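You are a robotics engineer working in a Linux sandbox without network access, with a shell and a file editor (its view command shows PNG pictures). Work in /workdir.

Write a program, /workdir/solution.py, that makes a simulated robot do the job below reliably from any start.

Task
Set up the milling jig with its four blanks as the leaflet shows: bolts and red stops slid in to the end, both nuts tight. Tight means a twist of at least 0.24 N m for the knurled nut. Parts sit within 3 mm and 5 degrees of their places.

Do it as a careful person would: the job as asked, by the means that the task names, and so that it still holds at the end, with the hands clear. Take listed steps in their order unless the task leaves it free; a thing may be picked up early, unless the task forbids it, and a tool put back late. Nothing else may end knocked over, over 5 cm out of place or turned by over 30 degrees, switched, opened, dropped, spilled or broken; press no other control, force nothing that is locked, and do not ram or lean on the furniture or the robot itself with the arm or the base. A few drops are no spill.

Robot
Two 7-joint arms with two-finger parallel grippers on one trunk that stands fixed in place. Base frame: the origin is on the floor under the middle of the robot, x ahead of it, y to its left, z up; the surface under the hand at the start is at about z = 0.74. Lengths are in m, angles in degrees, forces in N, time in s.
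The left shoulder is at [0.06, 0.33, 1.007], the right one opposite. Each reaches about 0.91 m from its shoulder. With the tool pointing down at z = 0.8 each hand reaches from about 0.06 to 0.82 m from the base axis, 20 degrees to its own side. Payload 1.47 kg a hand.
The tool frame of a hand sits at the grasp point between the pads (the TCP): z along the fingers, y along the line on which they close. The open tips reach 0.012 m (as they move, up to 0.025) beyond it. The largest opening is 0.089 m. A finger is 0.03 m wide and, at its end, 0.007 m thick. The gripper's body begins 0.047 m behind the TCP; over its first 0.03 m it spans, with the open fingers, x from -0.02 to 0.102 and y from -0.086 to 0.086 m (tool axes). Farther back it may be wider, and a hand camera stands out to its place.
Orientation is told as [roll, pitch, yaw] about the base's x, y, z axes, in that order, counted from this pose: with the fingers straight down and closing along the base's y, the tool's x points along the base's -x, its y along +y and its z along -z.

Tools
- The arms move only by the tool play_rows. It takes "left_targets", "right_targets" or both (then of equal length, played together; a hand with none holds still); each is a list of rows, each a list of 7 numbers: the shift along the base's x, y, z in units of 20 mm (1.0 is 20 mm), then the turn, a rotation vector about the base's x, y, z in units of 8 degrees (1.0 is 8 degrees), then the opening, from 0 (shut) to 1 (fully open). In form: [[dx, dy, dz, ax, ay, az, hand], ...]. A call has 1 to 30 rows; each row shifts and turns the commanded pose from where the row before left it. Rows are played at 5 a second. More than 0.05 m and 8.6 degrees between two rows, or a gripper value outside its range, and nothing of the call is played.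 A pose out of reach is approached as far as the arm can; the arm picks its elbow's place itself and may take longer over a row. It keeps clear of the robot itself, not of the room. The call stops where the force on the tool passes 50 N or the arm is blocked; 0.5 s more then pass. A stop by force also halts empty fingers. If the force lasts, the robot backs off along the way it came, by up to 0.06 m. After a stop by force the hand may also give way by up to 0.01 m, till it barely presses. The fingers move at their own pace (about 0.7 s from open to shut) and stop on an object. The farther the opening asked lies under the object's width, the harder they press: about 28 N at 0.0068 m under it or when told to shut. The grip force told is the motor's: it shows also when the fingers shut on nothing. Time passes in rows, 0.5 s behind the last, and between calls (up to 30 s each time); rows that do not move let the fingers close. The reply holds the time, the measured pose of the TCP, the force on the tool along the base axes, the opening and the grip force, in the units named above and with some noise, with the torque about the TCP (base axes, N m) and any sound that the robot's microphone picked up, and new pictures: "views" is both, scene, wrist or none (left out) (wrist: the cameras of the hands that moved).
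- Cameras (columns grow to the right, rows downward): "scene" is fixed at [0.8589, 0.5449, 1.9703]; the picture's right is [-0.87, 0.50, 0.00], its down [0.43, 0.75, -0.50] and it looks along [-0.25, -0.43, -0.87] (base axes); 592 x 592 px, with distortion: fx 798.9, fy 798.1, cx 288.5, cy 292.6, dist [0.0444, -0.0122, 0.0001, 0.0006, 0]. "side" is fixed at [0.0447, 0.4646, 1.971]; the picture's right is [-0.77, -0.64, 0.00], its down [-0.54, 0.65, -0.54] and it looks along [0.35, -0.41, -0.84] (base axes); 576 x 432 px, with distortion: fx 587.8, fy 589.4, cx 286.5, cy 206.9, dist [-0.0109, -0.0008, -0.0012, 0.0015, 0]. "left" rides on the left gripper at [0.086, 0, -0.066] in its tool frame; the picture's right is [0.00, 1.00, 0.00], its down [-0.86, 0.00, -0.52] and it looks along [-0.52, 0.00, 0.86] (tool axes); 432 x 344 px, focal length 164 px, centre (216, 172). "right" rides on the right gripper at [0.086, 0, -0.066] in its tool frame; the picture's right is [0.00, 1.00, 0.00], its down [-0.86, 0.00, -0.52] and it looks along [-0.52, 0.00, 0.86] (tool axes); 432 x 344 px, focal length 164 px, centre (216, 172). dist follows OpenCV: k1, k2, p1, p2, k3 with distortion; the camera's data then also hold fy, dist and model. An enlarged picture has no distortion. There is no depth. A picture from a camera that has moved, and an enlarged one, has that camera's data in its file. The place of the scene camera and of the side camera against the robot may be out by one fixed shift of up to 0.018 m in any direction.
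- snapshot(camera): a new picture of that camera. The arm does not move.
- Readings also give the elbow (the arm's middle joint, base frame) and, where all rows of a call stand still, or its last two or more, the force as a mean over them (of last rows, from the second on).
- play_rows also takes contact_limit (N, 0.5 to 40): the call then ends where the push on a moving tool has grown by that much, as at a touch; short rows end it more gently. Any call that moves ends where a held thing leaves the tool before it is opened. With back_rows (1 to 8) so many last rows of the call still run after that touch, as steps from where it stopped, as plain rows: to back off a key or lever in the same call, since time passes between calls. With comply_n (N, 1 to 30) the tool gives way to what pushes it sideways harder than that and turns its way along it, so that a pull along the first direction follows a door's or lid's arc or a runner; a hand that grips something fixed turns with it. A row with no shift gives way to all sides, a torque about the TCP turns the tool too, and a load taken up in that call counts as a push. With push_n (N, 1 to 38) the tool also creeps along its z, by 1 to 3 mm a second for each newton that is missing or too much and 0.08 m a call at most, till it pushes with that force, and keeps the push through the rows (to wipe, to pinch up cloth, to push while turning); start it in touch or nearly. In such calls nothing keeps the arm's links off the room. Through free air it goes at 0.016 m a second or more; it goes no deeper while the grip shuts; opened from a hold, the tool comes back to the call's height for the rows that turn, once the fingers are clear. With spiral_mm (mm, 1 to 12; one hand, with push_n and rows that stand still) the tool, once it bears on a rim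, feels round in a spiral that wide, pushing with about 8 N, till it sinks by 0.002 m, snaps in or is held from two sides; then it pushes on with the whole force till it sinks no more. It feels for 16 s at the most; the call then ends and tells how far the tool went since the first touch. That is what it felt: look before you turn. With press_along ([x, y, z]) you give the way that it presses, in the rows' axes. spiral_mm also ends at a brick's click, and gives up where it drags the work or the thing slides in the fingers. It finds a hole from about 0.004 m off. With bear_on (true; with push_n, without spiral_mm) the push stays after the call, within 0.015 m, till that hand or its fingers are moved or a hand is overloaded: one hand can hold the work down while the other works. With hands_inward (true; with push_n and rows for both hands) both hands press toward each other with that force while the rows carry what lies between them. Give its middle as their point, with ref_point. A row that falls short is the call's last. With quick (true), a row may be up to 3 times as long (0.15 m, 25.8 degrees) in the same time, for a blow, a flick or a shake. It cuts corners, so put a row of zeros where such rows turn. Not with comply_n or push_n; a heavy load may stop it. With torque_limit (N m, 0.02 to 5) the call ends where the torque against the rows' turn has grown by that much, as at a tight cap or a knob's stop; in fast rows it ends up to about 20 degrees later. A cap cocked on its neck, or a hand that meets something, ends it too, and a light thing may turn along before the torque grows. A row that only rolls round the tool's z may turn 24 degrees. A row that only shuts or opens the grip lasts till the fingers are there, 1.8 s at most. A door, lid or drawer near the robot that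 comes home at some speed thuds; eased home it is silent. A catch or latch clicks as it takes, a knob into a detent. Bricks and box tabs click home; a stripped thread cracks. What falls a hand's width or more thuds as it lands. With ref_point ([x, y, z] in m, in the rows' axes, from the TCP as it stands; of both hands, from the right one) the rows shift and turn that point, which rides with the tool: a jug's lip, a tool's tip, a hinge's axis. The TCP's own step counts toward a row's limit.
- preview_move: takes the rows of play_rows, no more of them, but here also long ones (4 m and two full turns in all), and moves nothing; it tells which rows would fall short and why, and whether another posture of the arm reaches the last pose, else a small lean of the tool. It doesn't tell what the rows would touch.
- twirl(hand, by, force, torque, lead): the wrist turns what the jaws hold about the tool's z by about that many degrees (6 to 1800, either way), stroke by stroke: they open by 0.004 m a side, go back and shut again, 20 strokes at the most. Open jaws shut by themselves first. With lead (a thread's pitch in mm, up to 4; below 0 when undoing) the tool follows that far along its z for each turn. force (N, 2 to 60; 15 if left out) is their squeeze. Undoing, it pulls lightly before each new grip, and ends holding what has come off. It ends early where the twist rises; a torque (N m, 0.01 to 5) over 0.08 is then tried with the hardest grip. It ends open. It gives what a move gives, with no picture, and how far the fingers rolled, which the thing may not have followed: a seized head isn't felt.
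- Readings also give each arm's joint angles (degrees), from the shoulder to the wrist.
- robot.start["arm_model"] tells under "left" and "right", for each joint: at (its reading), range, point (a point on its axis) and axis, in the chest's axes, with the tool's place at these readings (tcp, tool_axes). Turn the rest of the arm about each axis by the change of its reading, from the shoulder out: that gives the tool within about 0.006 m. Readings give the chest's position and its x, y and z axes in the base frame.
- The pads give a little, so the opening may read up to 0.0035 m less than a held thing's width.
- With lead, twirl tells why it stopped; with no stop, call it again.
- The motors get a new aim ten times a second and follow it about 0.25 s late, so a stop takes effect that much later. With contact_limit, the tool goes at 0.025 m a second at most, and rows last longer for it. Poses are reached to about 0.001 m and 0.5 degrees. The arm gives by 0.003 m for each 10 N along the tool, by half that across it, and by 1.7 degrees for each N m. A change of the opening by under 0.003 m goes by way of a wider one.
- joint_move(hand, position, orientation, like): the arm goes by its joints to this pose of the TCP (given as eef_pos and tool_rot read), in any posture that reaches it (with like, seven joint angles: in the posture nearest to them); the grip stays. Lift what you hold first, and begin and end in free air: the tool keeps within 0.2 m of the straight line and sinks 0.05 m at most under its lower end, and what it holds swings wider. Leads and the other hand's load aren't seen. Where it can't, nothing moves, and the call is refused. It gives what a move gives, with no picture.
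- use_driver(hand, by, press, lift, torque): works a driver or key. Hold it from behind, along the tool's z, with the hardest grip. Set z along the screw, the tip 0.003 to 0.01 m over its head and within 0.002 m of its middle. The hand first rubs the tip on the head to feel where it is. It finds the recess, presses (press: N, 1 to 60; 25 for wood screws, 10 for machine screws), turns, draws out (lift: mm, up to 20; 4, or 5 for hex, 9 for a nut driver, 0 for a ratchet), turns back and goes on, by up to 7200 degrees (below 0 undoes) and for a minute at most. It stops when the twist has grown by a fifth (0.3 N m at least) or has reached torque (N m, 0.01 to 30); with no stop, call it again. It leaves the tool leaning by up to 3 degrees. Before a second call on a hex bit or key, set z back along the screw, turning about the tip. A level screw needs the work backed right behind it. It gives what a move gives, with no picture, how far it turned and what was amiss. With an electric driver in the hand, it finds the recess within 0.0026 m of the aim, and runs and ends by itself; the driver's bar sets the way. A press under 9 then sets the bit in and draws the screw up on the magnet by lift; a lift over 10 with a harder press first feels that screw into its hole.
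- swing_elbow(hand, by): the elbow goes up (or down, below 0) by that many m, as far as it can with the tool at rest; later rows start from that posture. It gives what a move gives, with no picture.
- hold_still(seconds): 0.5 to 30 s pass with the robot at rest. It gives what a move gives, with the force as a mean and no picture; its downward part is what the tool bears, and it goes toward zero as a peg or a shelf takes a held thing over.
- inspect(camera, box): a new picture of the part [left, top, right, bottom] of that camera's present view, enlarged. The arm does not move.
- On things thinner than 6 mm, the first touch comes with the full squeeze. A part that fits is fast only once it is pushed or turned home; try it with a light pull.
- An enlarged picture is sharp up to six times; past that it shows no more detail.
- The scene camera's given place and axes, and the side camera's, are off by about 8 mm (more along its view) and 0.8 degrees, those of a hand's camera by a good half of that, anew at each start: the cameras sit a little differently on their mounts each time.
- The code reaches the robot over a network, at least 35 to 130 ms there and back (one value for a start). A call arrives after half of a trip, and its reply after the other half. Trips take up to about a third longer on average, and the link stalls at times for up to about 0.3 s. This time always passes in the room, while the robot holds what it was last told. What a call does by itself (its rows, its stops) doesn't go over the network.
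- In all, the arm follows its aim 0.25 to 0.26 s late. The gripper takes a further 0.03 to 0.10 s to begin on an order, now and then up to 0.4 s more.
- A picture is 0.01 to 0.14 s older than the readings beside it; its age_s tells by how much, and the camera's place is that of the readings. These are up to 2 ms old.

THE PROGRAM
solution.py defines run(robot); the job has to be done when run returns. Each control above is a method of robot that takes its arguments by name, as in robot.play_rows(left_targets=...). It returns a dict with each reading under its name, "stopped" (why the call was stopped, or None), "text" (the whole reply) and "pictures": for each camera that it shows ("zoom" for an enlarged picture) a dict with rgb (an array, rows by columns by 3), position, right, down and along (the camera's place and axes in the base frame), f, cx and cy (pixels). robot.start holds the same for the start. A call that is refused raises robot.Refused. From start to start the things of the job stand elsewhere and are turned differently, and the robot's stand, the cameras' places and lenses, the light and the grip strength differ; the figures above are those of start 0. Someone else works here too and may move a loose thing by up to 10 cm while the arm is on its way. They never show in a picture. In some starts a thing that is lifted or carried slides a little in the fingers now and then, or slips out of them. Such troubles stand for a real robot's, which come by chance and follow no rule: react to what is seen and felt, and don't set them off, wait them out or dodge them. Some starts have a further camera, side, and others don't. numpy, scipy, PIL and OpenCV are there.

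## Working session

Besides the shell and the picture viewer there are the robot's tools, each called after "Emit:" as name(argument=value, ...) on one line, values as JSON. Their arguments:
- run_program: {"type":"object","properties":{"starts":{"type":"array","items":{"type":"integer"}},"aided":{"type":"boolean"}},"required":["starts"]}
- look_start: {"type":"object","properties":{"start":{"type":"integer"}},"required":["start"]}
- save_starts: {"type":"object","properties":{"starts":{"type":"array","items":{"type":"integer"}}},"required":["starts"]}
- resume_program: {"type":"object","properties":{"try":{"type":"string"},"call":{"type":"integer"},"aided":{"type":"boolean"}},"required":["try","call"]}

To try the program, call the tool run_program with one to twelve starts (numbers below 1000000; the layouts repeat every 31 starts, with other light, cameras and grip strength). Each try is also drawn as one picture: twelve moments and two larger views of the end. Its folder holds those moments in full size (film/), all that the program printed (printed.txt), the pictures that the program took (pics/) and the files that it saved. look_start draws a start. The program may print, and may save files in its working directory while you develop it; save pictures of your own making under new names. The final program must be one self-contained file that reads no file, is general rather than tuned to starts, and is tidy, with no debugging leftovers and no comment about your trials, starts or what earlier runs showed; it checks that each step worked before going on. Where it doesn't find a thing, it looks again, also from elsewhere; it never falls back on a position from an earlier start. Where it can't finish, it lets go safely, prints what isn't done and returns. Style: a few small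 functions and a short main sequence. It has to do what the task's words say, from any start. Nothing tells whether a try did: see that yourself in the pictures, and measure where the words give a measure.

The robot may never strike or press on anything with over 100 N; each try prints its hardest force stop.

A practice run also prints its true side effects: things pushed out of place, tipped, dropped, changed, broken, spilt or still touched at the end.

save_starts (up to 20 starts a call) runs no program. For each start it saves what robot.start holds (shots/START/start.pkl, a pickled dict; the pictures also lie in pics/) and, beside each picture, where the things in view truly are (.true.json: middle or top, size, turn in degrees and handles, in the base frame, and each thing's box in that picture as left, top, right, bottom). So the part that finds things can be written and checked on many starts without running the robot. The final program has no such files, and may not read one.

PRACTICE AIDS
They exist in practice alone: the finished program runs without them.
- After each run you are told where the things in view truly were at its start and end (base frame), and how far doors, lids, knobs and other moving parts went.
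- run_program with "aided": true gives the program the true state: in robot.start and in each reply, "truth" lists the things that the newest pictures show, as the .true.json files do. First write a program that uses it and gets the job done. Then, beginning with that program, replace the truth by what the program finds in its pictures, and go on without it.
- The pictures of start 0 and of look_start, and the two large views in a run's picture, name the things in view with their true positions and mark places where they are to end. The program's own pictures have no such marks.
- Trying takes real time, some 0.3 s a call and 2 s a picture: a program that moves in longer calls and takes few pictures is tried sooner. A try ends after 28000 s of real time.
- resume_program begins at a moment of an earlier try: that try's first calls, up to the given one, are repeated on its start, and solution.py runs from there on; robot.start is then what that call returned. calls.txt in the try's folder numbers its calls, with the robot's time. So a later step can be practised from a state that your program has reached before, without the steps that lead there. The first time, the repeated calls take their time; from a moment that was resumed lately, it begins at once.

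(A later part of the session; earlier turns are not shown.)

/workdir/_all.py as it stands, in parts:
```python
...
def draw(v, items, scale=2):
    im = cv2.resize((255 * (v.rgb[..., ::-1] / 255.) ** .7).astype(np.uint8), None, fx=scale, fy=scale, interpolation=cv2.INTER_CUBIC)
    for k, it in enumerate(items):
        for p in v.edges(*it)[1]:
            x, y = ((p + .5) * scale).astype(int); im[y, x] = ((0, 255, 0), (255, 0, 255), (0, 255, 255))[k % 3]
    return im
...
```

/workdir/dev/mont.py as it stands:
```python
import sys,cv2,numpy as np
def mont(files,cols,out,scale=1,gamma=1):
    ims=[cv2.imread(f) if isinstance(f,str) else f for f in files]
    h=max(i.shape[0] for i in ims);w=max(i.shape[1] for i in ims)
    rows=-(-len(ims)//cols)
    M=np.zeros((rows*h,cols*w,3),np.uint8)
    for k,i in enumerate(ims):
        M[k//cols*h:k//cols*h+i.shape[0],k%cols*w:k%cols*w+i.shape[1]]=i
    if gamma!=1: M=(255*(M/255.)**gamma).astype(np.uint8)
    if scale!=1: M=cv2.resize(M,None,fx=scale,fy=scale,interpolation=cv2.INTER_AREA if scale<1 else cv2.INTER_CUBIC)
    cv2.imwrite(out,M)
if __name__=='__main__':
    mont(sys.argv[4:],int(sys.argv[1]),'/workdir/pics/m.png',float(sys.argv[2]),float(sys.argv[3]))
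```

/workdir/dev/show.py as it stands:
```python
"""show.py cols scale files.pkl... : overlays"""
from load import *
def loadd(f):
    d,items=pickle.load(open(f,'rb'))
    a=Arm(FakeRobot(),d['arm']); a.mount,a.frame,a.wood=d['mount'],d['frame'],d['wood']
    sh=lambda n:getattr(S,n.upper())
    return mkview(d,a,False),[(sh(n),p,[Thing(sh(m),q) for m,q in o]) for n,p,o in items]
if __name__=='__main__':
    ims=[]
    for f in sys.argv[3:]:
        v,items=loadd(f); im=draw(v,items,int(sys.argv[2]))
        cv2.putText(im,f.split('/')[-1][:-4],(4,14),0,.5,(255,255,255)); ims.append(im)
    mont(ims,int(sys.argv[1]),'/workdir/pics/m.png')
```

Emit:
run_program(starts=[32,34,35,36,37,38,39,40,41,43,45,46])

```text
start 32: the program ran to its end; ended at 1213 s after 451 calls; force stops 0; side effects: none; picture: runs/024_start32/film.png
truly, at the start (base frame, m): bronze liner middle [0.293, 0.4, 0.757], turned 17.0 degrees; flanged blank middle [0.662, 0.146, 0.771], turned -23.0 degrees; bronze liner middle [0.432, 0.446, 0.757], turned -71.0 degrees; flanged blank middle [0.72, 0.577, 0.771], turned 94.0 degrees; bronze liner middle [0.412, 0.091, 0.757], turned 123.0 degrees; flanged blank middle [0.765, 0.481, 0.771], turned -164.0 degrees; bronze liner middle [0.463, 0.337, 0.757], turned 46.0 degrees; flanged blank middle [0.675, 0.292, 0.771], turned -59.0 degrees; slot bolt middle [0.685, -0.188, 0.79], turned -66.0 degrees; slot stop middle [0.663, -0.034, 0.76], turned 164.0 degrees; bridge clamp middle [0.421, -0.099, 0.747], turned -180.0 degrees; thick washer middle [0.654, -0.279, 0.744], turned -142.0 degrees; slot bolt middle [0.621, -0.182, 0.79], turned -99.0 degrees; slot stop middle [0.788, -0.228, 0.76], turned 63.0 degrees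; bridge clamp middle [0.6, -0.257, 0.747], turned 85.0 degrees; thick washer middle [0.545, -0.306, 0.744], turned 159.0 degrees
truly, at the end (base frame, m): bronze liner middle [0.59, 0.185, 0.777], turned -23.0 degrees; flanged blank middle [0.59, -0.085, 0.791], turned -44.0 degrees; bronze liner middle [0.59, 0.005, 0.777], turned -125.0 degrees; flanged blank middle [0.59, 0.184, 0.791], turned 55.0 degrees; bronze liner middle [0.591, -0.085, 0.777], turned 110.0 degrees; flanged blank middle [0.591, 0.096, 0.791], turned -143.0 degrees; bronze liner middle [0.591, 0.096, 0.777], turned 17.0 degrees; flanged blank middle [0.591, 0.005, 0.791], turned -89.0 degrees; slot bolt middle [0.589, -0.04, 0.811], turned -94.0 degrees; slot stop middle [0.552, 0.14, 0.78], turned -91.0 degrees; bridge clamp middle [0.59, 0.14, 0.829], turned -90.0 degrees; thick washer middle [0.589, -0.039, 0.84], turned -129.0 degrees; slot bolt middle [0.589, 0.14, 0.811], turned -94.0 degrees; slot stop middle [0.552, -0.04, 0.78], turned -91.0 degrees; bridge clamp middle [0.589, -0.039, 0.829], turned 90.0 degrees; thick washer middle [0.59, 0.14, 0.84], turned -162.0 degrees
The jig is set up.

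start 34: the program ran to its end; ended at 327 s after 134 calls; force stops 0; side effects: none; picture: runs/024_start34/film.png
truly, at the start (base frame, m): bronze liner middle [0.491, 0.076, 0.757], turned -95.0 degrees; flanged blank middle [0.681, -0.144, 0.771], turned 158.0 degrees; bronze liner middle [0.426, -0.136, 0.757], turned -80.0 degrees; flanged blank middle [0.793, 0.136, 0.771], turned -148.0 degrees; bronze liner middle [0.589, 0.329, 0.757], turned -166.0 degrees; flanged blank middle [0.614, 0.093, 0.771], turned -139.0 degrees; bronze liner middle [0.693, 0.337, 0.757], turned 44.0 degrees; flanged blank middle [0.611, 0.208, 0.771], turned -19.0 degrees; slot bolt middle [0.621, -0.391, 0.79], turned -80.0 degrees; slot stop middle [0.696, -0.267, 0.76], turned -152.0 degrees; bridge clamp middle [0.357, -0.212, 0.747], turned -45.0 degrees; thick washer middle [0.333, -0.304, 0.744], turned -7.0 degrees; slot bolt middle [0.584, -0.48, 0.79], turned -87.0 degrees; slot stop middle [0.64, -0.459, 0.76], turned -77.0 degrees; bridge clamp middle [0.714, -0.573, 0.747], turned -176.0 degrees; thick washer middle [0.476, -0.322, 0.744], turned 45.0 degrees
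truly, at the end (base frame, m): bronze liner middle [0.491, 0.076, 0.757], turned -95.0 degrees; flanged blank middle [0.681, -0.144, 0.771], turned 158.0 degrees; bronze liner middle [0.426, -0.136, 0.757], turned -80.0 degrees; flanged blank middle [0.793, 0.136, 0.771], turned -148.0 degrees; bronze liner middle [0.589, 0.329, 0.757], turned -166.0 degrees; flanged blank middle [0.614, 0.093, 0.771], turned -139.0 degrees; bronze liner middle [0.693, 0.337, 0.757], turned 44.0 degrees; flanged blank middle [0.611, 0.208, 0.771], turned -19.0 degrees; slot bolt middle [0.59, -0.06, 0.81], turned -89.0 degrees; slot stop middle [0.718, -0.175, 0.748], turned 20.0 degrees; bridge clamp middle [0.357, -0.212, 0.747], turned -45.0 degrees; thick washer middle [0.333, -0.304, 0.744], turned -7.0 degrees; slot bolt middle [0.59, -0.239, 0.81], turned -90.0 degrees; slot stop middle [0.554, -0.06, 0.78], turned -89.0 degrees; bridge clamp middle [0.714, -0.573, 0.747], turned -176.0 degrees; thick washer middle [0.476, -0.322, 0.744], turned 45.0 degrees
Trouble: a stop slipped out of the right hand
Trouble: no stop stands ready
Trouble: no stop stands ready
Trouble: no stop stands ready
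Trouble: no stop stands ready
Trouble: no stop stands ready
Not done, as no stop stands ready. Still to be mounted: stop, pin, liner, liner, liner, liner, blank, blank, blank, blank, clamp, clamp, washer, washer, nut, nut.

start 35: the program ran to its end; ended at 1348 s after 516 calls; force stops 0; side effects: none; picture: runs/024_start35/film.png
truly, at the start (base frame, m): bronze liner middle [0.484, -0.057, 0.757], turned 145.0 degrees; flanged blank middle [0.373, 0.194, 0.771], turned -158.0 degrees; bronze liner middle [0.635, 0.262, 0.757], turned 158.0 degrees; flanged blank middle [0.709, 0.028, 0.771], turned -105.0 degrees; bronze liner middle [0.681, 0.468, 0.757], turned -166.0 degrees; flanged blank middle [0.757, 0.369, 0.771], turned -91.0 degrees; bronze liner middle [0.437, 0.336, 0.757], turned -59.0 degrees; flanged blank middle [0.769, 0.206, 0.771], turned -91.0 degrees; slot bolt middle [0.757, -0.278, 0.79], turned -106.0 degrees; slot stop middle [0.767, -0.143, 0.76], turned 159.0 degrees; bridge clamp middle [0.452, -0.448, 0.747], turned 73.0 degrees; thick washer middle [0.524, -0.342, 0.744], turned 118.0 degrees; slot bolt middle [0.672, -0.366, 0.79], turned -125.0 degrees; slot stop middle [0.722, -0.393, 0.76], turned -15.0 degrees; bridge clamp middle [0.649, -0.311, 0.747], turned 178.0 degrees; thick washer middle [0.534, -0.408, 0.744], turned 166.0 degrees
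truly, at the end (base frame, m): bronze liner middle [0.64, -0.185, 0.777], turned 155.0 degrees; flanged blank middle [0.64, -0.185, 0.791], turned -177.0 degrees; bronze liner middle [0.64, -0.005, 0.777], turned 128.0 degrees; flanged blank middle [0.641, -0.005, 0.791], turned -65.0 degrees; bronze liner middle [0.64, 0.085, 0.777], turned 154.0 degrees; flanged blank middle [0.641, -0.095, 0.791], turned -131.0 degrees; bronze liner middle [0.64, -0.095, 0.777], turned -98.0 degrees; flanged blank middle [0.641, 0.085, 0.791], turned -115.0 degrees; slot bolt middle [0.638, -0.14, 0.811], turned -94.0 degrees; slot stop middle [0.601, -0.14, 0.78], turned -91.0 degrees; bridge clamp middle [0.64, 0.041, 0.829], turned 90.0 degrees; thick washer middle [0.638, -0.14, 0.84], turned 131.0 degrees; slot bolt middle [0.639, 0.04, 0.811], turned -94.0 degrees; slot stop middle [0.602, 0.04, 0.78], turned -91.0 degrees; bridge clamp middle [0.638, -0.14, 0.829], turned -90.0 degrees; thick washer middle [0.64, 0.041, 0.84], turned -156.0 degrees
Trouble: a liner slipped out of the right hand
Trouble: a liner is no longer where it was
The jig is set up.

start 36: the program ran to its end; ended at 1289 s after 510 calls; force stops 0; side effects: none; picture: runs/024_start36/film.png
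truly, at the start (base frame, m): bronze liner middle [0.626, 0.369, 0.757], turned -148.0 degrees; flanged blank middle [0.615, 0.024, 0.771], turned -169.0 degrees; bronze liner middle [0.31, 0.248, 0.757], turned -167.0 degrees; flanged blank middle [0.424, 0.398, 0.771], turned 10.0 degrees; bronze liner middle [0.309, 0.033, 0.757], turned -44.0 degrees; flanged blank middle [0.402, -0.021, 0.771], turned 36.0 degrees; bronze liner middle [0.607, 0.176, 0.757], turned -85.0 degrees; flanged blank middle [0.748, 0.191, 0.771], turned 67.0 degrees; slot bolt middle [0.652, -0.22, 0.79], turned -122.0 degrees; slot stop middle [0.435, -0.334, 0.76], turned -92.0 degrees; bridge clamp middle [0.626, -0.453, 0.747], turned 86.0 degrees; thick washer middle [0.407, -0.403, 0.744], turned -89.0 degrees; slot bolt middle [0.682, -0.405, 0.79], turned -84.0 degrees; slot stop middle [0.612, -0.376, 0.76], turned -86.0 degrees; bridge clamp middle [0.358, -0.275, 0.747], turned 124.0 degrees; thick washer middle [0.349, -0.535, 0.744], turned -179.0 degrees
truly, at the end (base frame, m): bronze liner middle [0.54, -0.056, 0.777], turned 162.0 degrees; flanged blank middle [0.541, -0.235, 0.791], turned -170.0 degrees; bronze liner middle [0.54, 0.035, 0.777], turned 173.0 degrees; flanged blank middle [0.541, -0.055, 0.791], turned 76.0 degrees; bronze liner middle [0.54, -0.235, 0.777], turned -52.0 degrees; flanged blank middle [0.54, -0.146, 0.791], turned 113.0 degrees; bronze liner middle [0.54, -0.145, 0.777], turned -116.0 degrees; flanged blank middle [0.541, 0.036, 0.791], turned 46.0 degrees; slot bolt middle [0.539, -0.01, 0.811], turned -94.0 degrees; slot stop middle [0.502, -0.19, 0.78], turned -91.0 degrees; bridge clamp middle [0.54, -0.01, 0.829], turned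 90.0 degrees; thick washer middle [0.539, -0.189, 0.84], turned -61.0 degrees; slot bolt middle [0.539, -0.19, 0.811], turned -94.0 degrees; slot stop middle [0.502, -0.01, 0.78], turned -91.0 degrees; bridge clamp middle [0.539, -0.19, 0.829], turned 90.0 degrees; thick washer middle [0.539, -0.009, 0.84], turned -113.0 degrees
Trouble: a blank slipped out of the right hand
Trouble: a liner is no longer where it was
Trouble: a blank slipped out of the left hand
The jig is set up.

start 37: the program ran to its end; ended at 1153 s after 428 calls; force stops 0; side effects: none; picture: runs/024_start37/film.png
truly, at the start (base frame, m): bronze liner middle [0.372, 0.071, 0.757], turned -147.0 degrees; flanged blank middle [0.609, 0.033, 0.771], turned -150.0 degrees; bronze liner middle [0.266, 0.277, 0.757], turned -51.0 degrees; flanged blank middle [0.636, 0.268, 0.771], turned -174.0 degrees; bronze liner middle [0.592, 0.408, 0.757], turned -105.0 degrees; flanged blank middle [0.51, 0.303, 0.771], turned -105.0 degrees; bronze liner middle [0.389, 0.223, 0.757], turned -21.0 degrees; flanged blank middle [0.612, 0.117, 0.771], turned 85.0 degrees; slot bolt middle [0.611, -0.207, 0.79], turned -55.0 degrees; slot stop middle [0.417, -0.172, 0.76], turned -83.0 degrees; bridge clamp middle [0.756, -0.285, 0.747], turned 38.0 degrees; thick washer middle [0.586, -0.435, 0.744], turned -52.0 degrees; slot bolt middle [0.555, -0.347, 0.79], turned -128.0 degrees; slot stop middle [0.537, -0.281, 0.76], turned -100.0 degrees; bridge clamp middle [0.448, -0.333, 0.747], turned -171.0 degrees; thick washer middle [0.478, -0.494, 0.744], turned 179.0 degrees
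truly, at the end (base frame, m): bronze liner middle [0.541, -0.185, 0.777], turned -158.0 degrees; flanged blank middle [0.541, -0.185, 0.791], turned -150.0 degrees; bronze liner middle [0.54, 0.086, 0.777], turned -55.0 degrees; flanged blank middle [0.54, -0.006, 0.791], turned 155.0 degrees; bronze liner middle [0.541, -0.095, 0.777], turned -156.0 degrees; flanged blank middle [0.54, 0.085, 0.791], turned -135.0 degrees; bronze liner middle [0.54, -0.006, 0.777], turned -42.0 degrees; flanged blank middle [0.541, -0.095, 0.791], turned 65.0 degrees; slot bolt middle [0.539, -0.14, 0.811], turned -94.0 degrees; slot stop middle [0.503, 0.04, 0.78], turned -91.0 degrees; bridge clamp middle [0.54, -0.14, 0.829], turned 90.0 degrees; thick washer middle [0.54, -0.14, 0.84], turned -23.0 degrees; slot stop middle [0.502, -0.14, 0.78], turned -91.0 degrees; bridge clamp middle [0.54, 0.04, 0.829], turned -90.0 degrees; thick washer middle [0.54, 0.04, 0.84], turned -120.0 degrees; setting pin middle [0.5, -0.05, 0.785], turned -56.0 degrees
Trouble: a liner is no longer where it was
The jig is set up.

start 38: the program ran to its end; ended at 2702 s after 593 calls; force stops 1, the hardest at 50 N; side effects: none; picture: runs/024_start38/film.png
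truly, at the start (base frame, m): bronze liner middle [0.48, 0.398, 0.757], turned -76.0 degrees; flanged blank middle [0.75, 0.436, 0.771], turned 107.0 degrees; bronze liner middle [0.599, 0.346, 0.757], turned -3.0 degrees; flanged blank middle [0.485, 0.214, 0.771], turned 52.0 degrees; bronze liner middle [0.871, 0.313, 0.757], turned -82.0 degrees; flanged blank middle [0.726, 0.22, 0.771], turned -4.0 degrees; bronze liner middle [0.8, 0.284, 0.757], turned 172.0 degrees; flanged blank middle [0.377, 0.435, 0.771], turned 96.0 degrees; slot bolt middle [0.739, -0.129, 0.79], turned -121.0 degrees; slot stop middle [0.736, -0.078, 0.76], turned -119.0 degrees; bridge clamp middle [0.741, -0.414, 0.747], turned -25.0 degrees; thick washer middle [0.732, 0.014, 0.744], turned 130.0 degrees; slot bolt middle [0.679, -0.271, 0.79], turned -84.0 degrees; slot stop middle [0.624, -0.252, 0.76], turned -105.0 degrees; bridge clamp middle [0.828, -0.261, 0.747], turned 166.0 degrees; thick washer middle [0.479, -0.173, 0.744], turned 25.0 degrees
truly, at the end (base frame, m): bronze liner middle [0.64, -0.084, 0.777], turned -115.0 degrees; flanged blank middle [0.641, 0.185, 0.791], turned 77.0 degrees; bronze liner middle [0.64, 0.095, 0.777], turned -35.0 degrees; flanged blank middle [0.64, 0.005, 0.791], turned 32.0 degrees; bronze liner middle [0.641, 0.185, 0.777], turned -102.0 degrees; flanged blank middle [0.641, 0.095, 0.791], turned -24.0 degrees; bronze liner middle [0.64, 0.005, 0.777], turned 144.0 degrees; flanged blank middle [0.64, -0.084, 0.791], turned 36.0 degrees; slot bolt middle [0.639, 0.14, 0.811], turned -94.0 degrees; slot stop middle [0.602, -0.04, 0.78], turned -91.0 degrees; bridge clamp middle [0.64, 0.141, 0.829], turned 90.0 degrees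; thick washer middle [0.639, -0.04, 0.84], turned 128.0 degrees; slot bolt middle [0.639, -0.04, 0.811], turned -94.0 degrees; slot stop middle [0.602, 0.14, 0.78], turned -91.0 degrees; bridge clamp middle [0.639, -0.04, 0.829], turned -91.0 degrees; thick washer middle [0.639, 0.141, 0.84], turned 45.0 degrees
Trouble: a liner has been moved
Trouble: a nut doesn't get tight
Trouble: a nut doesn't get tight
The jig is set up.

start 39: the program ran to its end; ended at 1303 s after 470 calls; force stops 0; side effects: none; picture: runs/024_start39/film.png
truly, at the start (base frame, m): bronze liner middle [0.347, 0.244, 0.757], turned 74.0 degrees; flanged blank middle [0.656, 0.009, 0.771], turned -171.0 degrees; bronze liner middle [0.389, 0.132, 0.757], turned 116.0 degrees; flanged blank middle [0.803, 0.386, 0.771], turned -78.0 degrees; bronze liner middle [0.45, 0.357, 0.757], turned 86.0 degrees; flanged blank middle [0.538, 0.281, 0.771], turned -8.0 degrees; bronze liner middle [0.505, 0.547, 0.757], turned 7.0 degrees; flanged blank middle [0.656, 0.465, 0.771], turned -54.0 degrees; slot bolt middle [0.688, -0.154, 0.79], turned -103.0 degrees; slot stop middle [0.667, -0.065, 0.76], turned 113.0 degrees; bridge clamp middle [0.606, -0.39, 0.747], turned 82.0 degrees; thick washer middle [0.629, -0.156, 0.744], turned 91.0 degrees; slot bolt middle [0.548, -0.275, 0.79], turned -120.0 degrees; slot stop middle [0.585, -0.226, 0.76], turned -66.0 degrees; bridge clamp middle [0.368, -0.406, 0.747], turned 110.0 degrees; thick washer middle [0.616, -0.283, 0.744], turned 121.0 degrees
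truly, at the end (base frame, m): bronze liner middle [0.59, 0.095, 0.777], turned 64.0 degrees; flanged blank middle [0.591, -0.086, 0.791], turned 178.0 degrees; bronze liner middle [0.59, -0.086, 0.777], turned 105.0 degrees; flanged blank middle [0.59, 0.184, 0.791], turned -99.0 degrees; bronze liner middle [0.59, 0.005, 0.777], turned -144.0 degrees; flanged blank middle [0.59, 0.095, 0.791], turned -29.0 degrees; bronze liner middle [0.591, 0.184, 0.777], turned -43.0 degrees; flanged blank middle [0.59, 0.005, 0.791], turned -102.0 degrees; slot bolt middle [0.59, -0.04, 0.811], turned -93.0 degrees; slot stop middle [0.551, 0.14, 0.78], turned -91.0 degrees; bridge clamp middle [0.589, 0.141, 0.829], turned 91.0 degrees; thick washer middle [0.59, -0.039, 0.84], turned 102.0 degrees; slot bolt middle [0.588, 0.14, 0.811], turned -94.0 degrees; slot stop middle [0.553, -0.04, 0.78], turned -91.0 degrees; bridge clamp middle [0.59, -0.039, 0.829], turned 91.0 degrees; thick washer middle [0.589, 0.141, 0.84], turned 154.0 degrees
Trouble: a pin slipped out of the right hand
The jig is set up.

start 40: the program ran to its end; ended at 1309 s after 491 calls; force stops 0; side effects: none; picture: runs/024_start40/film.png
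truly, at the start (base frame, m): bronze liner middle [0.441, 0.221, 0.757], turned 64.0 degrees; flanged blank middle [0.605, 0.305, 0.771], turned -4.0 degrees; bronze liner middle [0.679, 0.318, 0.757], turned -82.0 degrees; flanged blank middle [0.639, 0.419, 0.771], turned -101.0 degrees; bronze liner middle [0.838, 0.352, 0.757], turned 25.0 degrees; flanged blank middle [0.689, 0.2, 0.771], turned -73.0 degrees; bronze liner middle [0.552, 0.512, 0.757], turned -1.0 degrees; flanged blank middle [0.387, 0.351, 0.771], turned -77.0 degrees; slot bolt middle [0.585, -0.115, 0.79], turned -60.0 degrees; slot stop middle [0.725, 0.067, 0.76], turned 138.0 degrees; bridge clamp middle [0.428, -0.429, 0.747], turned -154.0 degrees; thick washer middle [0.415, -0.025, 0.744], turned -178.0 degrees; slot bolt middle [0.658, -0.207, 0.79], turned -95.0 degrees; slot stop middle [0.547, -0.202, 0.76], turned -84.0 degrees; bridge clamp middle [0.803, -0.227, 0.747], turned -66.0 degrees; thick washer middle [0.478, -0.163, 0.744], turned -2.0 degrees
truly, at the end (base frame, m): bronze liner middle [0.59, -0.034, 0.777], turned 45.0 degrees; flanged blank middle [0.591, 0.236, 0.791], turned -24.0 degrees; bronze liner middle [0.591, 0.145, 0.777], turned -101.0 degrees; flanged blank middle [0.591, 0.055, 0.791], turned -140.0 degrees; bronze liner middle [0.59, 0.235, 0.777], turned 6.0 degrees; flanged blank middle [0.591, 0.145, 0.791], turned -83.0 degrees; bronze liner middle [0.591, 0.055, 0.777], turned -53.0 degrees; flanged blank middle [0.59, -0.034, 0.791], turned -118.0 degrees; slot bolt middle [0.589, 0.19, 0.811], turned -94.0 degrees; slot stop middle [0.553, 0.01, 0.78], turned -90.0 degrees; bridge clamp middle [0.59, 0.19, 0.829], turned -90.0 degrees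; thick washer middle [0.59, 0.19, 0.84], turned -149.0 degrees; slot bolt middle [0.59, 0.01, 0.811], turned -94.0 degrees; slot stop middle [0.552, 0.19, 0.78], turned -91.0 degrees; bridge clamp middle [0.59, 0.01, 0.829], turned -91.0 degrees; thick washer middle [0.59, 0.01, 0.84], turned 2.0 degrees
Trouble: a washer is no longer where it was
The jig is set up.

start 41: the program ran to its end; ended at 2563 s after 512 calls; force stops 0; side effects: none; picture: runs/024_start41/film.png
truly, at the start (base frame, m): bronze liner middle [0.69, 0.273, 0.757], turned -79.0 degrees; flanged blank middle [0.447, 0.152, 0.771], turned 118.0 degrees; bronze liner middle [0.697, 0.033, 0.757], turned -81.0 degrees; flanged blank middle [0.583, 0.211, 0.771], turned 67.0 degrees; bronze liner middle [0.472, 0.431, 0.757], turned 89.0 degrees; flanged blank middle [0.702, 0.505, 0.771], turned -178.0 degrees; bronze liner middle [0.664, 0.363, 0.757], turned -62.0 degrees; flanged blank middle [0.565, 0.408, 0.771], turned 53.0 degrees; slot bolt middle [0.695, -0.239, 0.79], turned -109.0 degrees; slot stop middle [0.578, -0.23, 0.76], turned -93.0 degrees; bridge clamp middle [0.502, -0.243, 0.747], turned 73.0 degrees; thick washer middle [0.422, -0.041, 0.744], turned -77.0 degrees; slot bolt middle [0.687, -0.165, 0.79], turned -63.0 degrees; slot stop middle [0.658, -0.315, 0.76], turned -117.0 degrees; bridge clamp middle [0.394, -0.128, 0.747], turned 86.0 degrees; thick washer middle [0.474, -0.066, 0.744], turned -21.0 degrees
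truly, at the end (base frame, m): bronze liner middle [0.59, 0.045, 0.777], turned -104.0 degrees; flanged blank middle [0.59, -0.136, 0.791], turned 96.0 degrees; bronze liner middle [0.591, 0.135, 0.777], turned -80.0 degrees; flanged blank middle [0.591, 0.135, 0.791], turned 60.0 degrees; bronze liner middle [0.589, -0.045, 0.777], turned 42.0 degrees; flanged blank middle [0.589, -0.045, 0.791], turned 132.0 degrees; bronze liner middle [0.59, -0.135, 0.777], turned -113.0 degrees; flanged blank middle [0.59, 0.045, 0.791], turned 13.0 degrees; slot bolt middle [0.59, 0.09, 0.811], turned -94.0 degrees; slot stop middle [0.554, -0.09, 0.78], turned -89.0 degrees; bridge clamp middle [0.59, -0.091, 0.829], turned 90.0 degrees; thick washer middle [0.59, 0.09, 0.84], turned -73.0 degrees; slot bolt middle [0.59, -0.09, 0.81], turned -90.0 degrees; slot stop middle [0.553, 0.09, 0.78], turned -91.0 degrees; bridge clamp middle [0.59, 0.09, 0.829], turned 90.0 degrees; thick washer middle [0.59, -0.09, 0.84], turned -32.0 degrees
Trouble: a liner is no longer where it was
Trouble: a nut slipped out of the right hand
Trouble: no nut stands ready
Trouble: no nut stands ready
Trouble: no nut stands ready
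Trouble: no nut stands ready
Not done, as no nut stands ready. Still to be mounted: nut.

start 43: the program ran to its end; ended at 1140 s after 428 calls; force stops 0; side effects: none; picture: runs/024_start43/film.png
truly, at the start (base frame, m): bronze liner middle [0.337, 0.011, 0.757], turned 100.0 degrees; flanged blank middle [0.612, 0.116, 0.771], turned 17.0 degrees; bronze liner middle [0.412, -0.026, 0.757], turned 13.0 degrees; flanged blank middle [0.645, 0.229, 0.771], turned 93.0 degrees; bronze liner middle [0.461, 0.362, 0.757], turned 41.0 degrees; flanged blank middle [0.5, 0.171, 0.771], turned -101.0 degrees; bronze liner middle [0.538, 0.363, 0.757], turned 0.0 degrees; flanged blank middle [0.622, -0.064, 0.771], turned 12.0 degrees; slot bolt middle [0.6, -0.386, 0.79], turned -85.0 degrees; slot stop middle [0.629, -0.241, 0.76], turned -129.0 degrees; bridge clamp middle [0.713, -0.359, 0.747], turned 21.0 degrees; thick washer middle [0.646, -0.142, 0.744], turned -53.0 degrees; slot bolt middle [0.54, -0.362, 0.79], turned -120.0 degrees; slot stop middle [0.57, -0.441, 0.76], turned -119.0 degrees; bridge clamp middle [0.71, -0.536, 0.747], turned -6.0 degrees; thick washer middle [0.396, -0.271, 0.744], turned 144.0 degrees
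truly, at the end (base frame, m): bronze liner middle [0.541, -0.285, 0.777], turned 91.0 degrees; flanged blank middle [0.541, -0.104, 0.791], turned -3.0 degrees; bronze liner middle [0.54, -0.195, 0.777], turned 13.0 degrees; flanged blank middle [0.541, -0.015, 0.791], turned 63.0 degrees; bronze liner middle [0.541, -0.104, 0.777], turned -10.0 degrees; flanged blank middle [0.54, -0.195, 0.791], turned -111.0 degrees; bronze liner middle [0.541, -0.015, 0.777], turned -39.0 degrees; flanged blank middle [0.541, -0.285, 0.791], turned 22.0 degrees; slot bolt middle [0.54, -0.06, 0.811], turned -94.0 degrees; slot stop middle [0.502, -0.24, 0.78], turned -91.0 degrees; bridge clamp middle [0.54, -0.059, 0.829], turned 90.0 degrees; thick washer middle [0.539, -0.24, 0.84], turned -57.0 degrees; slot bolt middle [0.539, -0.24, 0.811], turned -94.0 degrees; slot stop middle [0.503, -0.06, 0.78], turned -91.0 degrees; bridge clamp middle [0.539, -0.24, 0.829], turned 90.0 degrees; thick washer middle [0.54, -0.06, 0.84], turned 162.0 degrees
The jig is set up.

start 45: the program ran to its end; ended at 1120 s after 423 calls; force stops 0; side effects: none; picture: runs/024_start45/film.png
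truly, at the start (base frame, m): bronze liner middle [0.659, -0.099, 0.757], turned -122.0 degrees; flanged blank middle [0.605, 0.096, 0.771], turned -113.0 degrees; bronze liner middle [0.46, 0.295, 0.757], turned 4.0 degrees; flanged blank middle [0.325, 0.087, 0.771], turned -69.0 degrees; bronze liner middle [0.474, 0.367, 0.757], turned -68.0 degrees; flanged blank middle [0.645, -0.006, 0.771], turned -175.0 degrees; bronze liner middle [0.556, 0.38, 0.757], turned -63.0 degrees; flanged blank middle [0.655, 0.228, 0.771], turned -129.0 degrees; slot bolt middle [0.681, -0.2, 0.79], turned -84.0 degrees; slot stop middle [0.439, -0.33, 0.76], turned -77.0 degrees; bridge clamp middle [0.581, -0.459, 0.747], turned -63.0 degrees; thick washer middle [0.383, -0.25, 0.744], turned 37.0 degrees; slot bolt middle [0.66, -0.381, 0.79], turned -125.0 degrees; slot stop middle [0.669, -0.292, 0.76], turned -86.0 degrees; bridge clamp middle [0.476, -0.581, 0.747], turned 81.0 degrees; thick washer middle [0.625, -0.231, 0.744], turned 76.0 degrees
truly, at the end (base frame, m): bronze liner middle [0.54, -0.234, 0.777], turned -102.0 degrees; flanged blank middle [0.541, 0.035, 0.791], turned -123.0 degrees; bronze liner middle [0.54, 0.035, 0.777], turned -29.0 degrees; flanged blank middle [0.541, -0.145, 0.791], turned -88.0 degrees; bronze liner middle [0.54, -0.145, 0.777], turned -118.0 degrees; flanged blank middle [0.54, -0.234, 0.791], turned -165.0 degrees; bronze liner middle [0.541, -0.055, 0.777], turned -114.0 degrees; flanged blank middle [0.541, -0.055, 0.791], turned -159.0 degrees; slot bolt middle [0.539, -0.19, 0.811], turned -94.0 degrees; slot stop middle [0.503, -0.01, 0.78], turned -91.0 degrees; bridge clamp middle [0.54, -0.19, 0.829], turned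 -90.0 degrees; thick washer middle [0.54, -0.19, 0.84], turned 30.0 degrees; slot bolt middle [0.54, -0.01, 0.811], turned -94.0 degrees; slot stop middle [0.502, -0.19, 0.78], turned -91.0 degrees; bridge clamp middle [0.54, -0.01, 0.829], turned 90.0 degrees; thick washer middle [0.54, -0.01, 0.84], turned 98.0 degrees
The jig is set up.

start 46: the program ran to its end; ended at 1776 s after 468 calls; force stops 0; side effects: none; picture: runs/024_start46/film.png
truly, at the start (base frame, m): bronze liner middle [0.355, 0.109, 0.757], turned 104.0 degrees; flanged blank middle [0.421, -0.032, 0.771], turned 164.0 degrees; bronze liner middle [0.397, 0.308, 0.757], turned 38.0 degrees; flanged blank middle [0.719, 0.45, 0.771], turned -7.0 degrees; bronze liner middle [0.524, 0.484, 0.757], turned -168.0 degrees; flanged blank middle [0.68, -0.013, 0.771], turned 119.0 degrees; bronze liner middle [0.561, 0.404, 0.757], turned -139.0 degrees; flanged blank middle [0.368, 0.408, 0.771], turned 59.0 degrees; slot bolt middle [0.665, -0.179, 0.79], turned -88.0 degrees; slot stop middle [0.708, -0.103, 0.76], turned 17.0 degrees; bridge clamp middle [0.388, -0.461, 0.747], turned -19.0 degrees; thick washer middle [0.658, -0.266, 0.744], turned 176.0 degrees; slot bolt middle [0.585, -0.271, 0.79], turned -81.0 degrees; slot stop middle [0.5, -0.166, 0.76], turned -81.0 degrees; bridge clamp middle [0.607, -0.362, 0.747], turned -97.0 degrees; thick washer middle [0.42, -0.173, 0.744], turned 166.0 degrees
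truly, at the end (base frame, m): bronze liner middle [0.355, 0.109, 0.757], turned 104.0 degrees; flanged blank middle [0.421, -0.032, 0.771], turned 164.0 degrees; bronze liner middle [0.397, 0.308, 0.757], turned 38.0 degrees; flanged blank middle [0.719, 0.45, 0.771], turned -7.0 degrees; bronze liner middle [0.524, 0.484, 0.757], turned -168.0 degrees; flanged blank middle [0.68, -0.013, 0.771], turned 119.0 degrees; bronze liner middle [0.561, 0.404, 0.757], turned -139.0 degrees; flanged blank middle [0.368, 0.408, 0.771], turned 59.0 degrees; slot bolt middle [0.59, 0.14, 0.81], turned -90.0 degrees; slot stop middle [0.708, -0.103, 0.76], turned 17.0 degrees; bridge clamp middle [0.388, -0.461, 0.747], turned -19.0 degrees; thick washer middle [0.658, -0.266, 0.744], turned 176.0 degrees; slot bolt middle [0.457, -0.039, 0.798], turned -76.0 degrees; slot stop middle [0.5, -0.166, 0.76], turned -81.0 degrees; bridge clamp middle [0.607, -0.362, 0.747], turned -97.0 degrees; thick washer middle [0.42, -0.173, 0.744], turned 166.0 degrees
Trouble: a bolt slipped out of the right hand
Trouble: no bolt stands ready
Trouble: no bolt stands ready
Trouble: no bolt stands ready
Trouble: no bolt stands ready
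Not done, as no bolt stands ready. Still to be mounted: bolt, stop, stop, pin, liner, liner, liner, liner, blank, blank, blank, blank, clamp, clamp, washer, washer, nut, nut.
```

```bash
cd /workdir; cp solution.py dev/good_024.py; cp -r src dev/src_024; python dev/brief.py 024_start34 | cut -c1-200 | tail -16; python dev/brief.py 024_start46 | cut -c1-200 | head -14;  python dev/brief.py 024_start41 | cut -c1-200 | grep -A12 "nut slipped"; python dev/brief.py 024_start38 | cut -c1-330 | tail -14
```

```text
 220    !! TROUBLE a stop slipped out of the right hand
 239    !! recognise stop [ 0.7214 -0.1745  0.748 ] 98 -69.66 [0.3565 0.1778 0.5897 0.2996 0.343 0.3432]
 239    !! found stop [ 0.703  -0.1813] 98
 239    !! missing []
 266 stop   r r7.0 L0 w11 s0 |m 0.4,0.7 -1d q0.67 |h -1.1,0.0,1.6 -1,0,0 q0.44/0.48/0.42 j0.3 q0.85 apr 0.3,-0.0,-1.3 sli 1.8,-0.3,-1.4 |m -0.1,0.8 3d q0.61
 314    !! TROUBLE no stop stands ready
 316    !! missing []
 317    !! TROUBLE no stop stands ready
 319    !! missing []
 319    !! TROUBLE no stop stands ready
 321    !! missing []
 322    !! TROUBLE no stop stands ready
 324    !! missing []
 326    !! TROUBLE no stop stands ready
      
end   327  598   98 
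== 024_start46
  78    !! missing []
  78 bolt   r r7.0 L0 w10 s0 |m -0.7,-0.0 1d q0.75 |h -0.1,-0.6,-0.0 -0,0,0 q0.58/0.53/0.45 j0.5 q0.82 apr 0.1,-0.1,-0.2 sli 0.4,0.6,0.0 |m 0.0,-0.1 12d q0.71
 147 bolt   r r7.0 L0 w10 s0 |m -0.5,0.1 -1d q0.77 |h -0.2,0.2,-0.9 -0,-0,-0 q0.57/0.57/0.46 j0.3 q0.84 apr 0.3,-0.3,0.7 sli -70.6,0.5,1.6 sli -66.3,1.0,3.6 sli -63.0,0.5,3.1
 196    !! TROUBLE a bolt slipped out of the right hand
 210    !! recognise bolt [ 0.3565 -0.0097  0.7474] 93 -0.5252 [-0.004167 0.0215 0.05945]
 226    !! recognise bolt [ 0.4478 -0.0294  0.7474] 93 -108.8 [0.156 0.2043 0.2255]
 248    !! recognise bolt [0.3564 0.0271 0.7474] 93 -1.165 [0.01197 0.04625 0.08268]
 283    !! recognise bolt [ 0.4387 -0.0187  0.7895] 0 122.6 [0.1516 0.0474 0.08112]
 435    !! recognise bolt [ 0.3668 -0.6092  0.7496] 96 -178.1 [0.06097 0.1399 0.1209]
 464    !! recognise bolt [ 0.5927 -0.6081  0.7474] 93 91.35 [0.06275 0.1355 0.1691]
 501    !! recognise bolt [0.8178 0.5783 0.7474] 93 2.053 [0.176 0.215 0.2279]
 544    !! recognise bolt [0.2319 0.2424 0.7496] 96 89.5 [0.05325 0.1394 0.118]
 574    !! recognise bolt [0.844  0.5506 0.7474] 93 178.8 [0.008467 0.2166 0.2273]
1034    !! TROUBLE a nut slipped out of the right hand
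1046    !! recognise nut [ 0.5922 -0.3506  0.7496] 180 180 [0.4018 0.3538 0.2114 0.7136]
1046    !! found nut [ 0.5922 -0.3506] 180
1046    !! missing []
1058    !! TROUBLE no nut stands ready
1418    !! missing []
1419    !! TROUBLE no nut stands ready
1824    !! missing []
1825    !! TROUBLE no nut stands ready
2204    !! missing []
2205    !! TROUBLE no nut stands ready
      
end  2563 4078 1629 
2469    !! | stops so far: 1, the hardest at 50 N
2531    !! | stops so far: 1, the hardest at 50 N | fingers rolled: 591.0 | strokes: 6
2532    !! | stops so far: 1, the hardest at 50 N
           T
2609    !! | stops so far: 1, the hardest at 50 N | fingers rolled: 625.0 | strokes: 8
2610    !! | stops so far: 1, the hardest at 50 N
       T
2676    !! | stops so far: 1, the hardest at 50 N | fingers rolled: 569.0 | strokes: 7
2677    !! | stops so far: 1, the hardest at 50 N
       pus 8.7,0.7,-0.0
       |m -1.6,-0.4 -2d q0.64 |m -6.0,-6.0 -0d q0.00
       |m -0.8,-0.0 -0d q0.56
      
end  2702 3814  198 
```

```bash
cd /workdir/dev && python - <<'EOF'
from load import *
from show import loadd
ims=[]
for r in (34,46,41):
    d='/workdir/runs/024_start%d/'%r
    fs=sorted(glob.glob(d+'d*.pkl')); i=[k for k,f in enumerate(fs) if 'slip' in f][0]
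    for f in fs[i:i+3]:
        v,items=loadd(f); im=draw(v,items,1); cv2.putText(im,f[18:-4],(4,14),0,.5,(255,255,255)); ims.append(im)
    f=sorted(glob.glob(d+'film/*'))[-1]; print(sorted(glob.glob(d+'film/*'))[-3:])
    ims.append(cv2.resize(cv2.imread(f),(432,344)))
mont(ims,4,'/workdir/pics/m.png')
EOF
```

```text
['/workdir/runs/024_start34/film/09_234s.png', '/workdir/runs/024_start34/film/10_280s.png', '/workdir/runs/024_start34/film/11_327s.png']
['/workdir/runs/024_start46/film/09_1296s.png', '/workdir/runs/024_start46/film/10_1528s.png', '/workdir/runs/024_start46/film/11_1776s.png']
['/workdir/runs/024_start41/film/09_1750s.png', '/workdir/runs/024_start41/film/10_2094s.png', '/workdir/runs/024_start41/film/11_2563s.png']
```

View /workdir/pics/m.png

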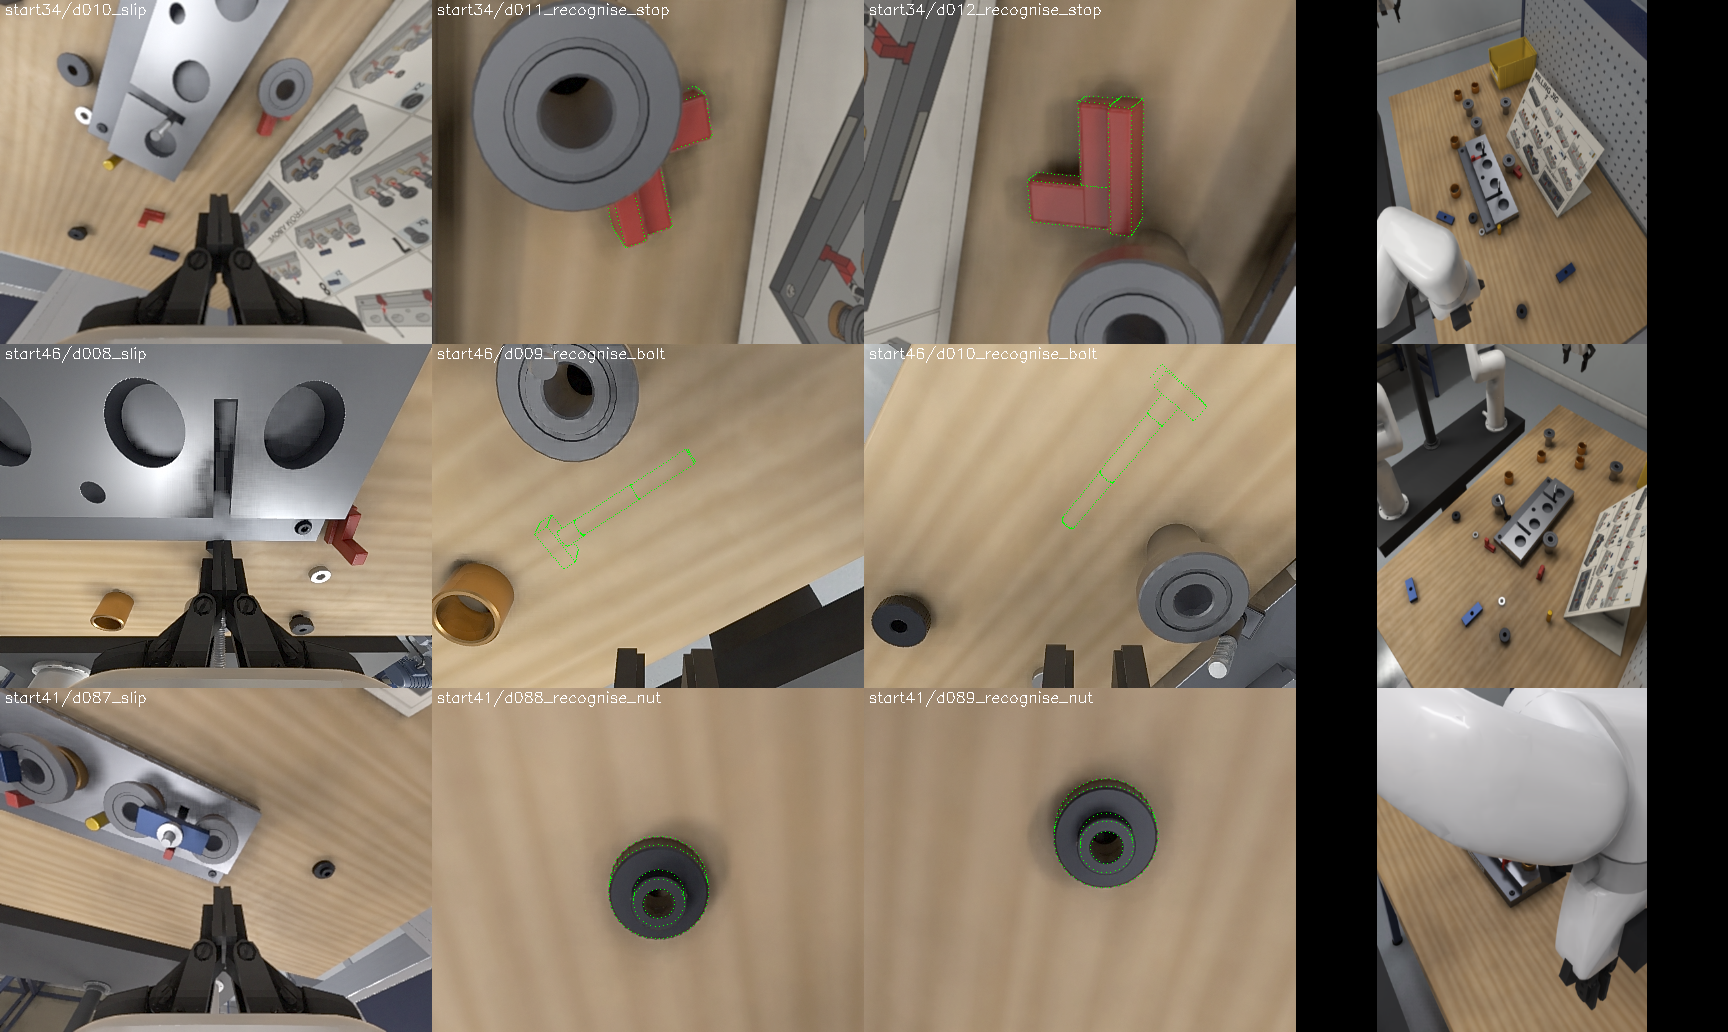

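```bash
cd /workdir && awk '$1>=160 && $1<=197' runs/024_start46/log.txt | grep -v "scatter\|fit \|pic " | cut -c1-6,17-230; python dev/brief.py 024_start38 | grep -v "stops so far: 1, the hardest at 50 N$" | cut -c1-250 | grep -A22 -m1 " nut  "
```

```text
  161       . play_rows {'right_targets': 18, 'contact_limit': 3} [ 587.  -271.5  799.4] [-170.2   -0.     0.1] F [ 0.5 -0.1  0.3] M [-0.04  0.04 -0.01] o 0.0198 j [ 12  24  -6 114   4  42  -5] 
  162       . play_rows {'right_targets': 1} [ 586.7 -271.7  799.1] [-170.2   -0.     0.1] F [0.3 1.2 1.3] M [-0.03  0.   -0.01] o 0.0103 j [ 12  24  -6 114   4  42  -5] 
  165       . play_rows {'right_targets': 13} [508.6 -42.5 944.2] [-179.2    0.1    0.1] F [-1.  -0.2 -1.4] M [ 0.03  0.01 -0.01] o 0.0103 j [ 29  13   4 104  -1  63  33] 
  166       . play_rows {'right_targets': 3} [510.  -44.7 884.1] [-179.2    0.1    0.2] F [-0.1  0.3 -1.2] M [-0.01 -0.03  0.01] o 0.0103 j [ 29  17   4 109  -2  54  33] 
  166    hold bolt [-0.2085  0.2306 -0.9103] [-0.064 -0.    -0.   ] [0.5696 0.5698 0.4587]
  166    jig [-0.1778 -0.1172  0.1555] 0.01264 0.8415
  171       . play_rows {'right_targets': 3} [512.8 -44.4 827.5] [-179.2    0.1    0.1] F [-0.4 -0.3 -1.2] M [-0.01 -0.02 -0.01] o 0.0103 j [ 32  22   1 111  -1  46  33] 
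  173       . play_rows {'right_targets': 10, 'contact_limit': 2.5} [510.8 -40.4 819.1] [-179.2    0.1    0.1] F [0.6 0.3 0.6] M [0.07 0.03 0.01] o 0.0103 j [ 32  23   1 112  -1  45  33] stopped in row 7 (right hand): TO
  173    apron [ 0.2891 -0.2586  0.725 ]
  175       . play_rows {'right_targets': 5} [510.3 -39.6 819.1] [-179.2    0.1    0.1] F [-1.6 -0.7  3.6] M [-0.04  0.07  0.02] o 0.0103 j [ 32  24   1 112  -1  45  33] 
  177       . play_rows {'right_targets': 19, 'contact_limit': 7} [518.9 -39.8 820. ] [-179.2   -0.1    0.3] F [ 0.  -1.2  1.2] M [-0.06 -0.01 -0.03] o 0.0103 j [ 32  25   1 109  -1  46  33] stopped in row 9 (right hand)
  177    slid to [-70.5704   0.4995   1.6354]
  179       . play_rows {'right_targets': 6, 'contact_limit': 20} [510.7 -39.4 820.7] [-179.2   -0.2    0.2] F [ 0.9  0.5 -0.2] M [-0.01  0.02  0.02] o 0.0103 j [ 32  24   1 111  -1  46  33] 
  181       . play_rows {'right_targets': 5} [510.7 -39.7 821. ] [-179.2   -0.1    0.1] F [0.6 0.9 1.6] M [ 0.05  0.   -0.04] o 0.0103 j [ 32  23   1 111  -1  46  33] 
  184       . play_rows {'right_targets': 19, 'contact_limit': 7} [523.2 -39.3 822. ] [-179.1   -0.2    0.2] F [ 0.  -1.   3.8] M [-0.07  0.02  0.02] o 0.0095 j [ 31  25   1 108  -1  47  32] stopped in row 10 (right hand
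  184    slid to [-66.2786   1.0458   3.6408]
  187       . play_rows {'right_targets': 9, 'contact_limit': 20} [510.5 -40.  821.2] [-179.    -0.2    0.1] F [1. 0. 2.] M [-0.01 -0.1  -0.01] o 0.0095 j [ 32  23   1 111  -1  46  33] 
  189       . play_rows {'right_targets': 5} [511.1 -39.2 819.9] [-179.    -0.3    0.1] F [-0.4  0.2  2.3] M [-0.03  0.06  0.02] o 0.0095 j [ 32  24   1 111   0  46  33] 
  192       . play_rows {'right_targets': 19, 'contact_limit': 7} [526.5 -39.8 821.5] [-178.9   -0.4    0.4] F [ 0.2 -1.   3. ] M [-0.05 -0.03 -0.02] o 0.0099 j [ 31  26   1 107  -1  48  32] stopped in row 10 (right hand
  192    slid to [-62.9717   0.4812   3.1451]
  194       . play_rows {'right_targets': 11, 'contact_limit': 20} [509.8 -40.5 821.7] [-178.9    0.1    0.1] F [ 1.5 -0.6  2.3] M [-0.06 -0.09 -0.01] o 0.0099 j [ 32  23   1 112  -1  45  33] 
  196       . play_rows {'right_targets': 5} [508.7 -41.2 819.9] [-178.9   -0.3    0.4] F [-0.3 -0.1 -0.7] M [ 0.01 -0.02  0.  ] o 0.0001 j [ 32  23   1 112  -1  46  33] 
  196 TROUBLE a bolt slipped out of the right hand
 906 nut    r r7.0 L0 w36 s0 ASIDE |m 0.5,-0.0 0d q0.69 |h 0.3,0.1,-0.0 0,-0,-0 q0.68/0.63/0.58 set 0.7,1.4,-0.3
 946    !! recognise nut [ 0.4699 -0.0341  0.7497] 0 0 [0.8036 0.4723 0.2089 0.3709]
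 946    !! found nut [ 0.4699 -0.0341] 0
 946 nut    l r7.0 L0 w36 s0 |m 0.8,0.3 0d q0.53 |h -0.4,-0.2,-0.0 -0,-0,-0 q0.66/0.61/0.56 j0.3 q0.79 b0.9,0.4 q0.51 low 1.1,-0.3,0.7  tw400 pus 10.7,-0.1,2.5  tw1060 T tw774 T tw1 pus 8.8,2.4,-0.9 |m -1.5,-0.0 -1d q0.65 |m -6.0,-6.0 -0d q0.00 |m -1
1209 nut    r r7.0 L0 w36 s0 |m 0.6,-0.2 0d q0.67 |h 0.2,0.4,0.0 -0,0,0 q0.64/0.61/0.54 j0.3 q0.80 b0.8,-0.5 q0.51 low 0.2,-0.1,0.9  tw400 pus 10.8,0.8,1.5  tw1070 T tw866  tw556 T tw535  tw500  tw160 the arm has no room for the strokes tw2
1702    !! TROUBLE a nut doesn't get tight
1703    !! | right hand out of reach, approached as far as the arm can: row 1 (row 1: joint 7 at its end (1 is at the shoulder); short by 0.037 m and 0.0 degrees)
1703    !! missing []
1704    !! | right hand out of reach, approached as far as the arm can: row 1 (row 1: joint 7 at its end (1 is at the shoulder); short by 0.016 m and 0.0 degrees)
1707    !! . joint_move {'hand': 'right'} [582.1 -85.6 831.3] [ 84.9 -17.4  24.8] F [ 0.7 -0.5  0.5] M [0.03 0.   0.02] o 0.044 j [ 42  51 -41  76  51  91  86] stopped (right hand): the force on the tool passed its limit at 50 N (the reading
1707    !! | stops so far: 1, the hardest at 50 N | stopped (right hand): the force on the tool passed its limit at 50 N (the readings are from after the stop); the commanded pose is now the measured one
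       pus 9.8,-0.5,1.4
1807    !! | stops so far: 1, the hardest at 50 N | fingers rolled: 612.0 | strokes: 10
1879    !! | stops so far: 1, the hardest at 50 N | fingers rolled: 880.0 | strokes: 9
1948    !! | stops so far: 1, the hardest at 50 N | fingers rolled: 900.0 | strokes: 6
2012    !! | stops so far: 1, the hardest at 50 N | fingers rolled: 540.0 | strokes: 7
2080    !! | stops so far: 1, the hardest at 50 N | fingers rolled: 720.0 | strokes: 7
2140    !! | stops so far: 1, the hardest at 50 N | fingers rolled: 300.0 | strokes: 7
2208    !! | stops so far: 1, the hardest at 50 N | fingers rolled: 540.0 | strokes: 9
2208    !! TROUBLE a nut doesn't get tight
2209    !! missing []
              pus 9.2,1.9,-0.1
       T
```

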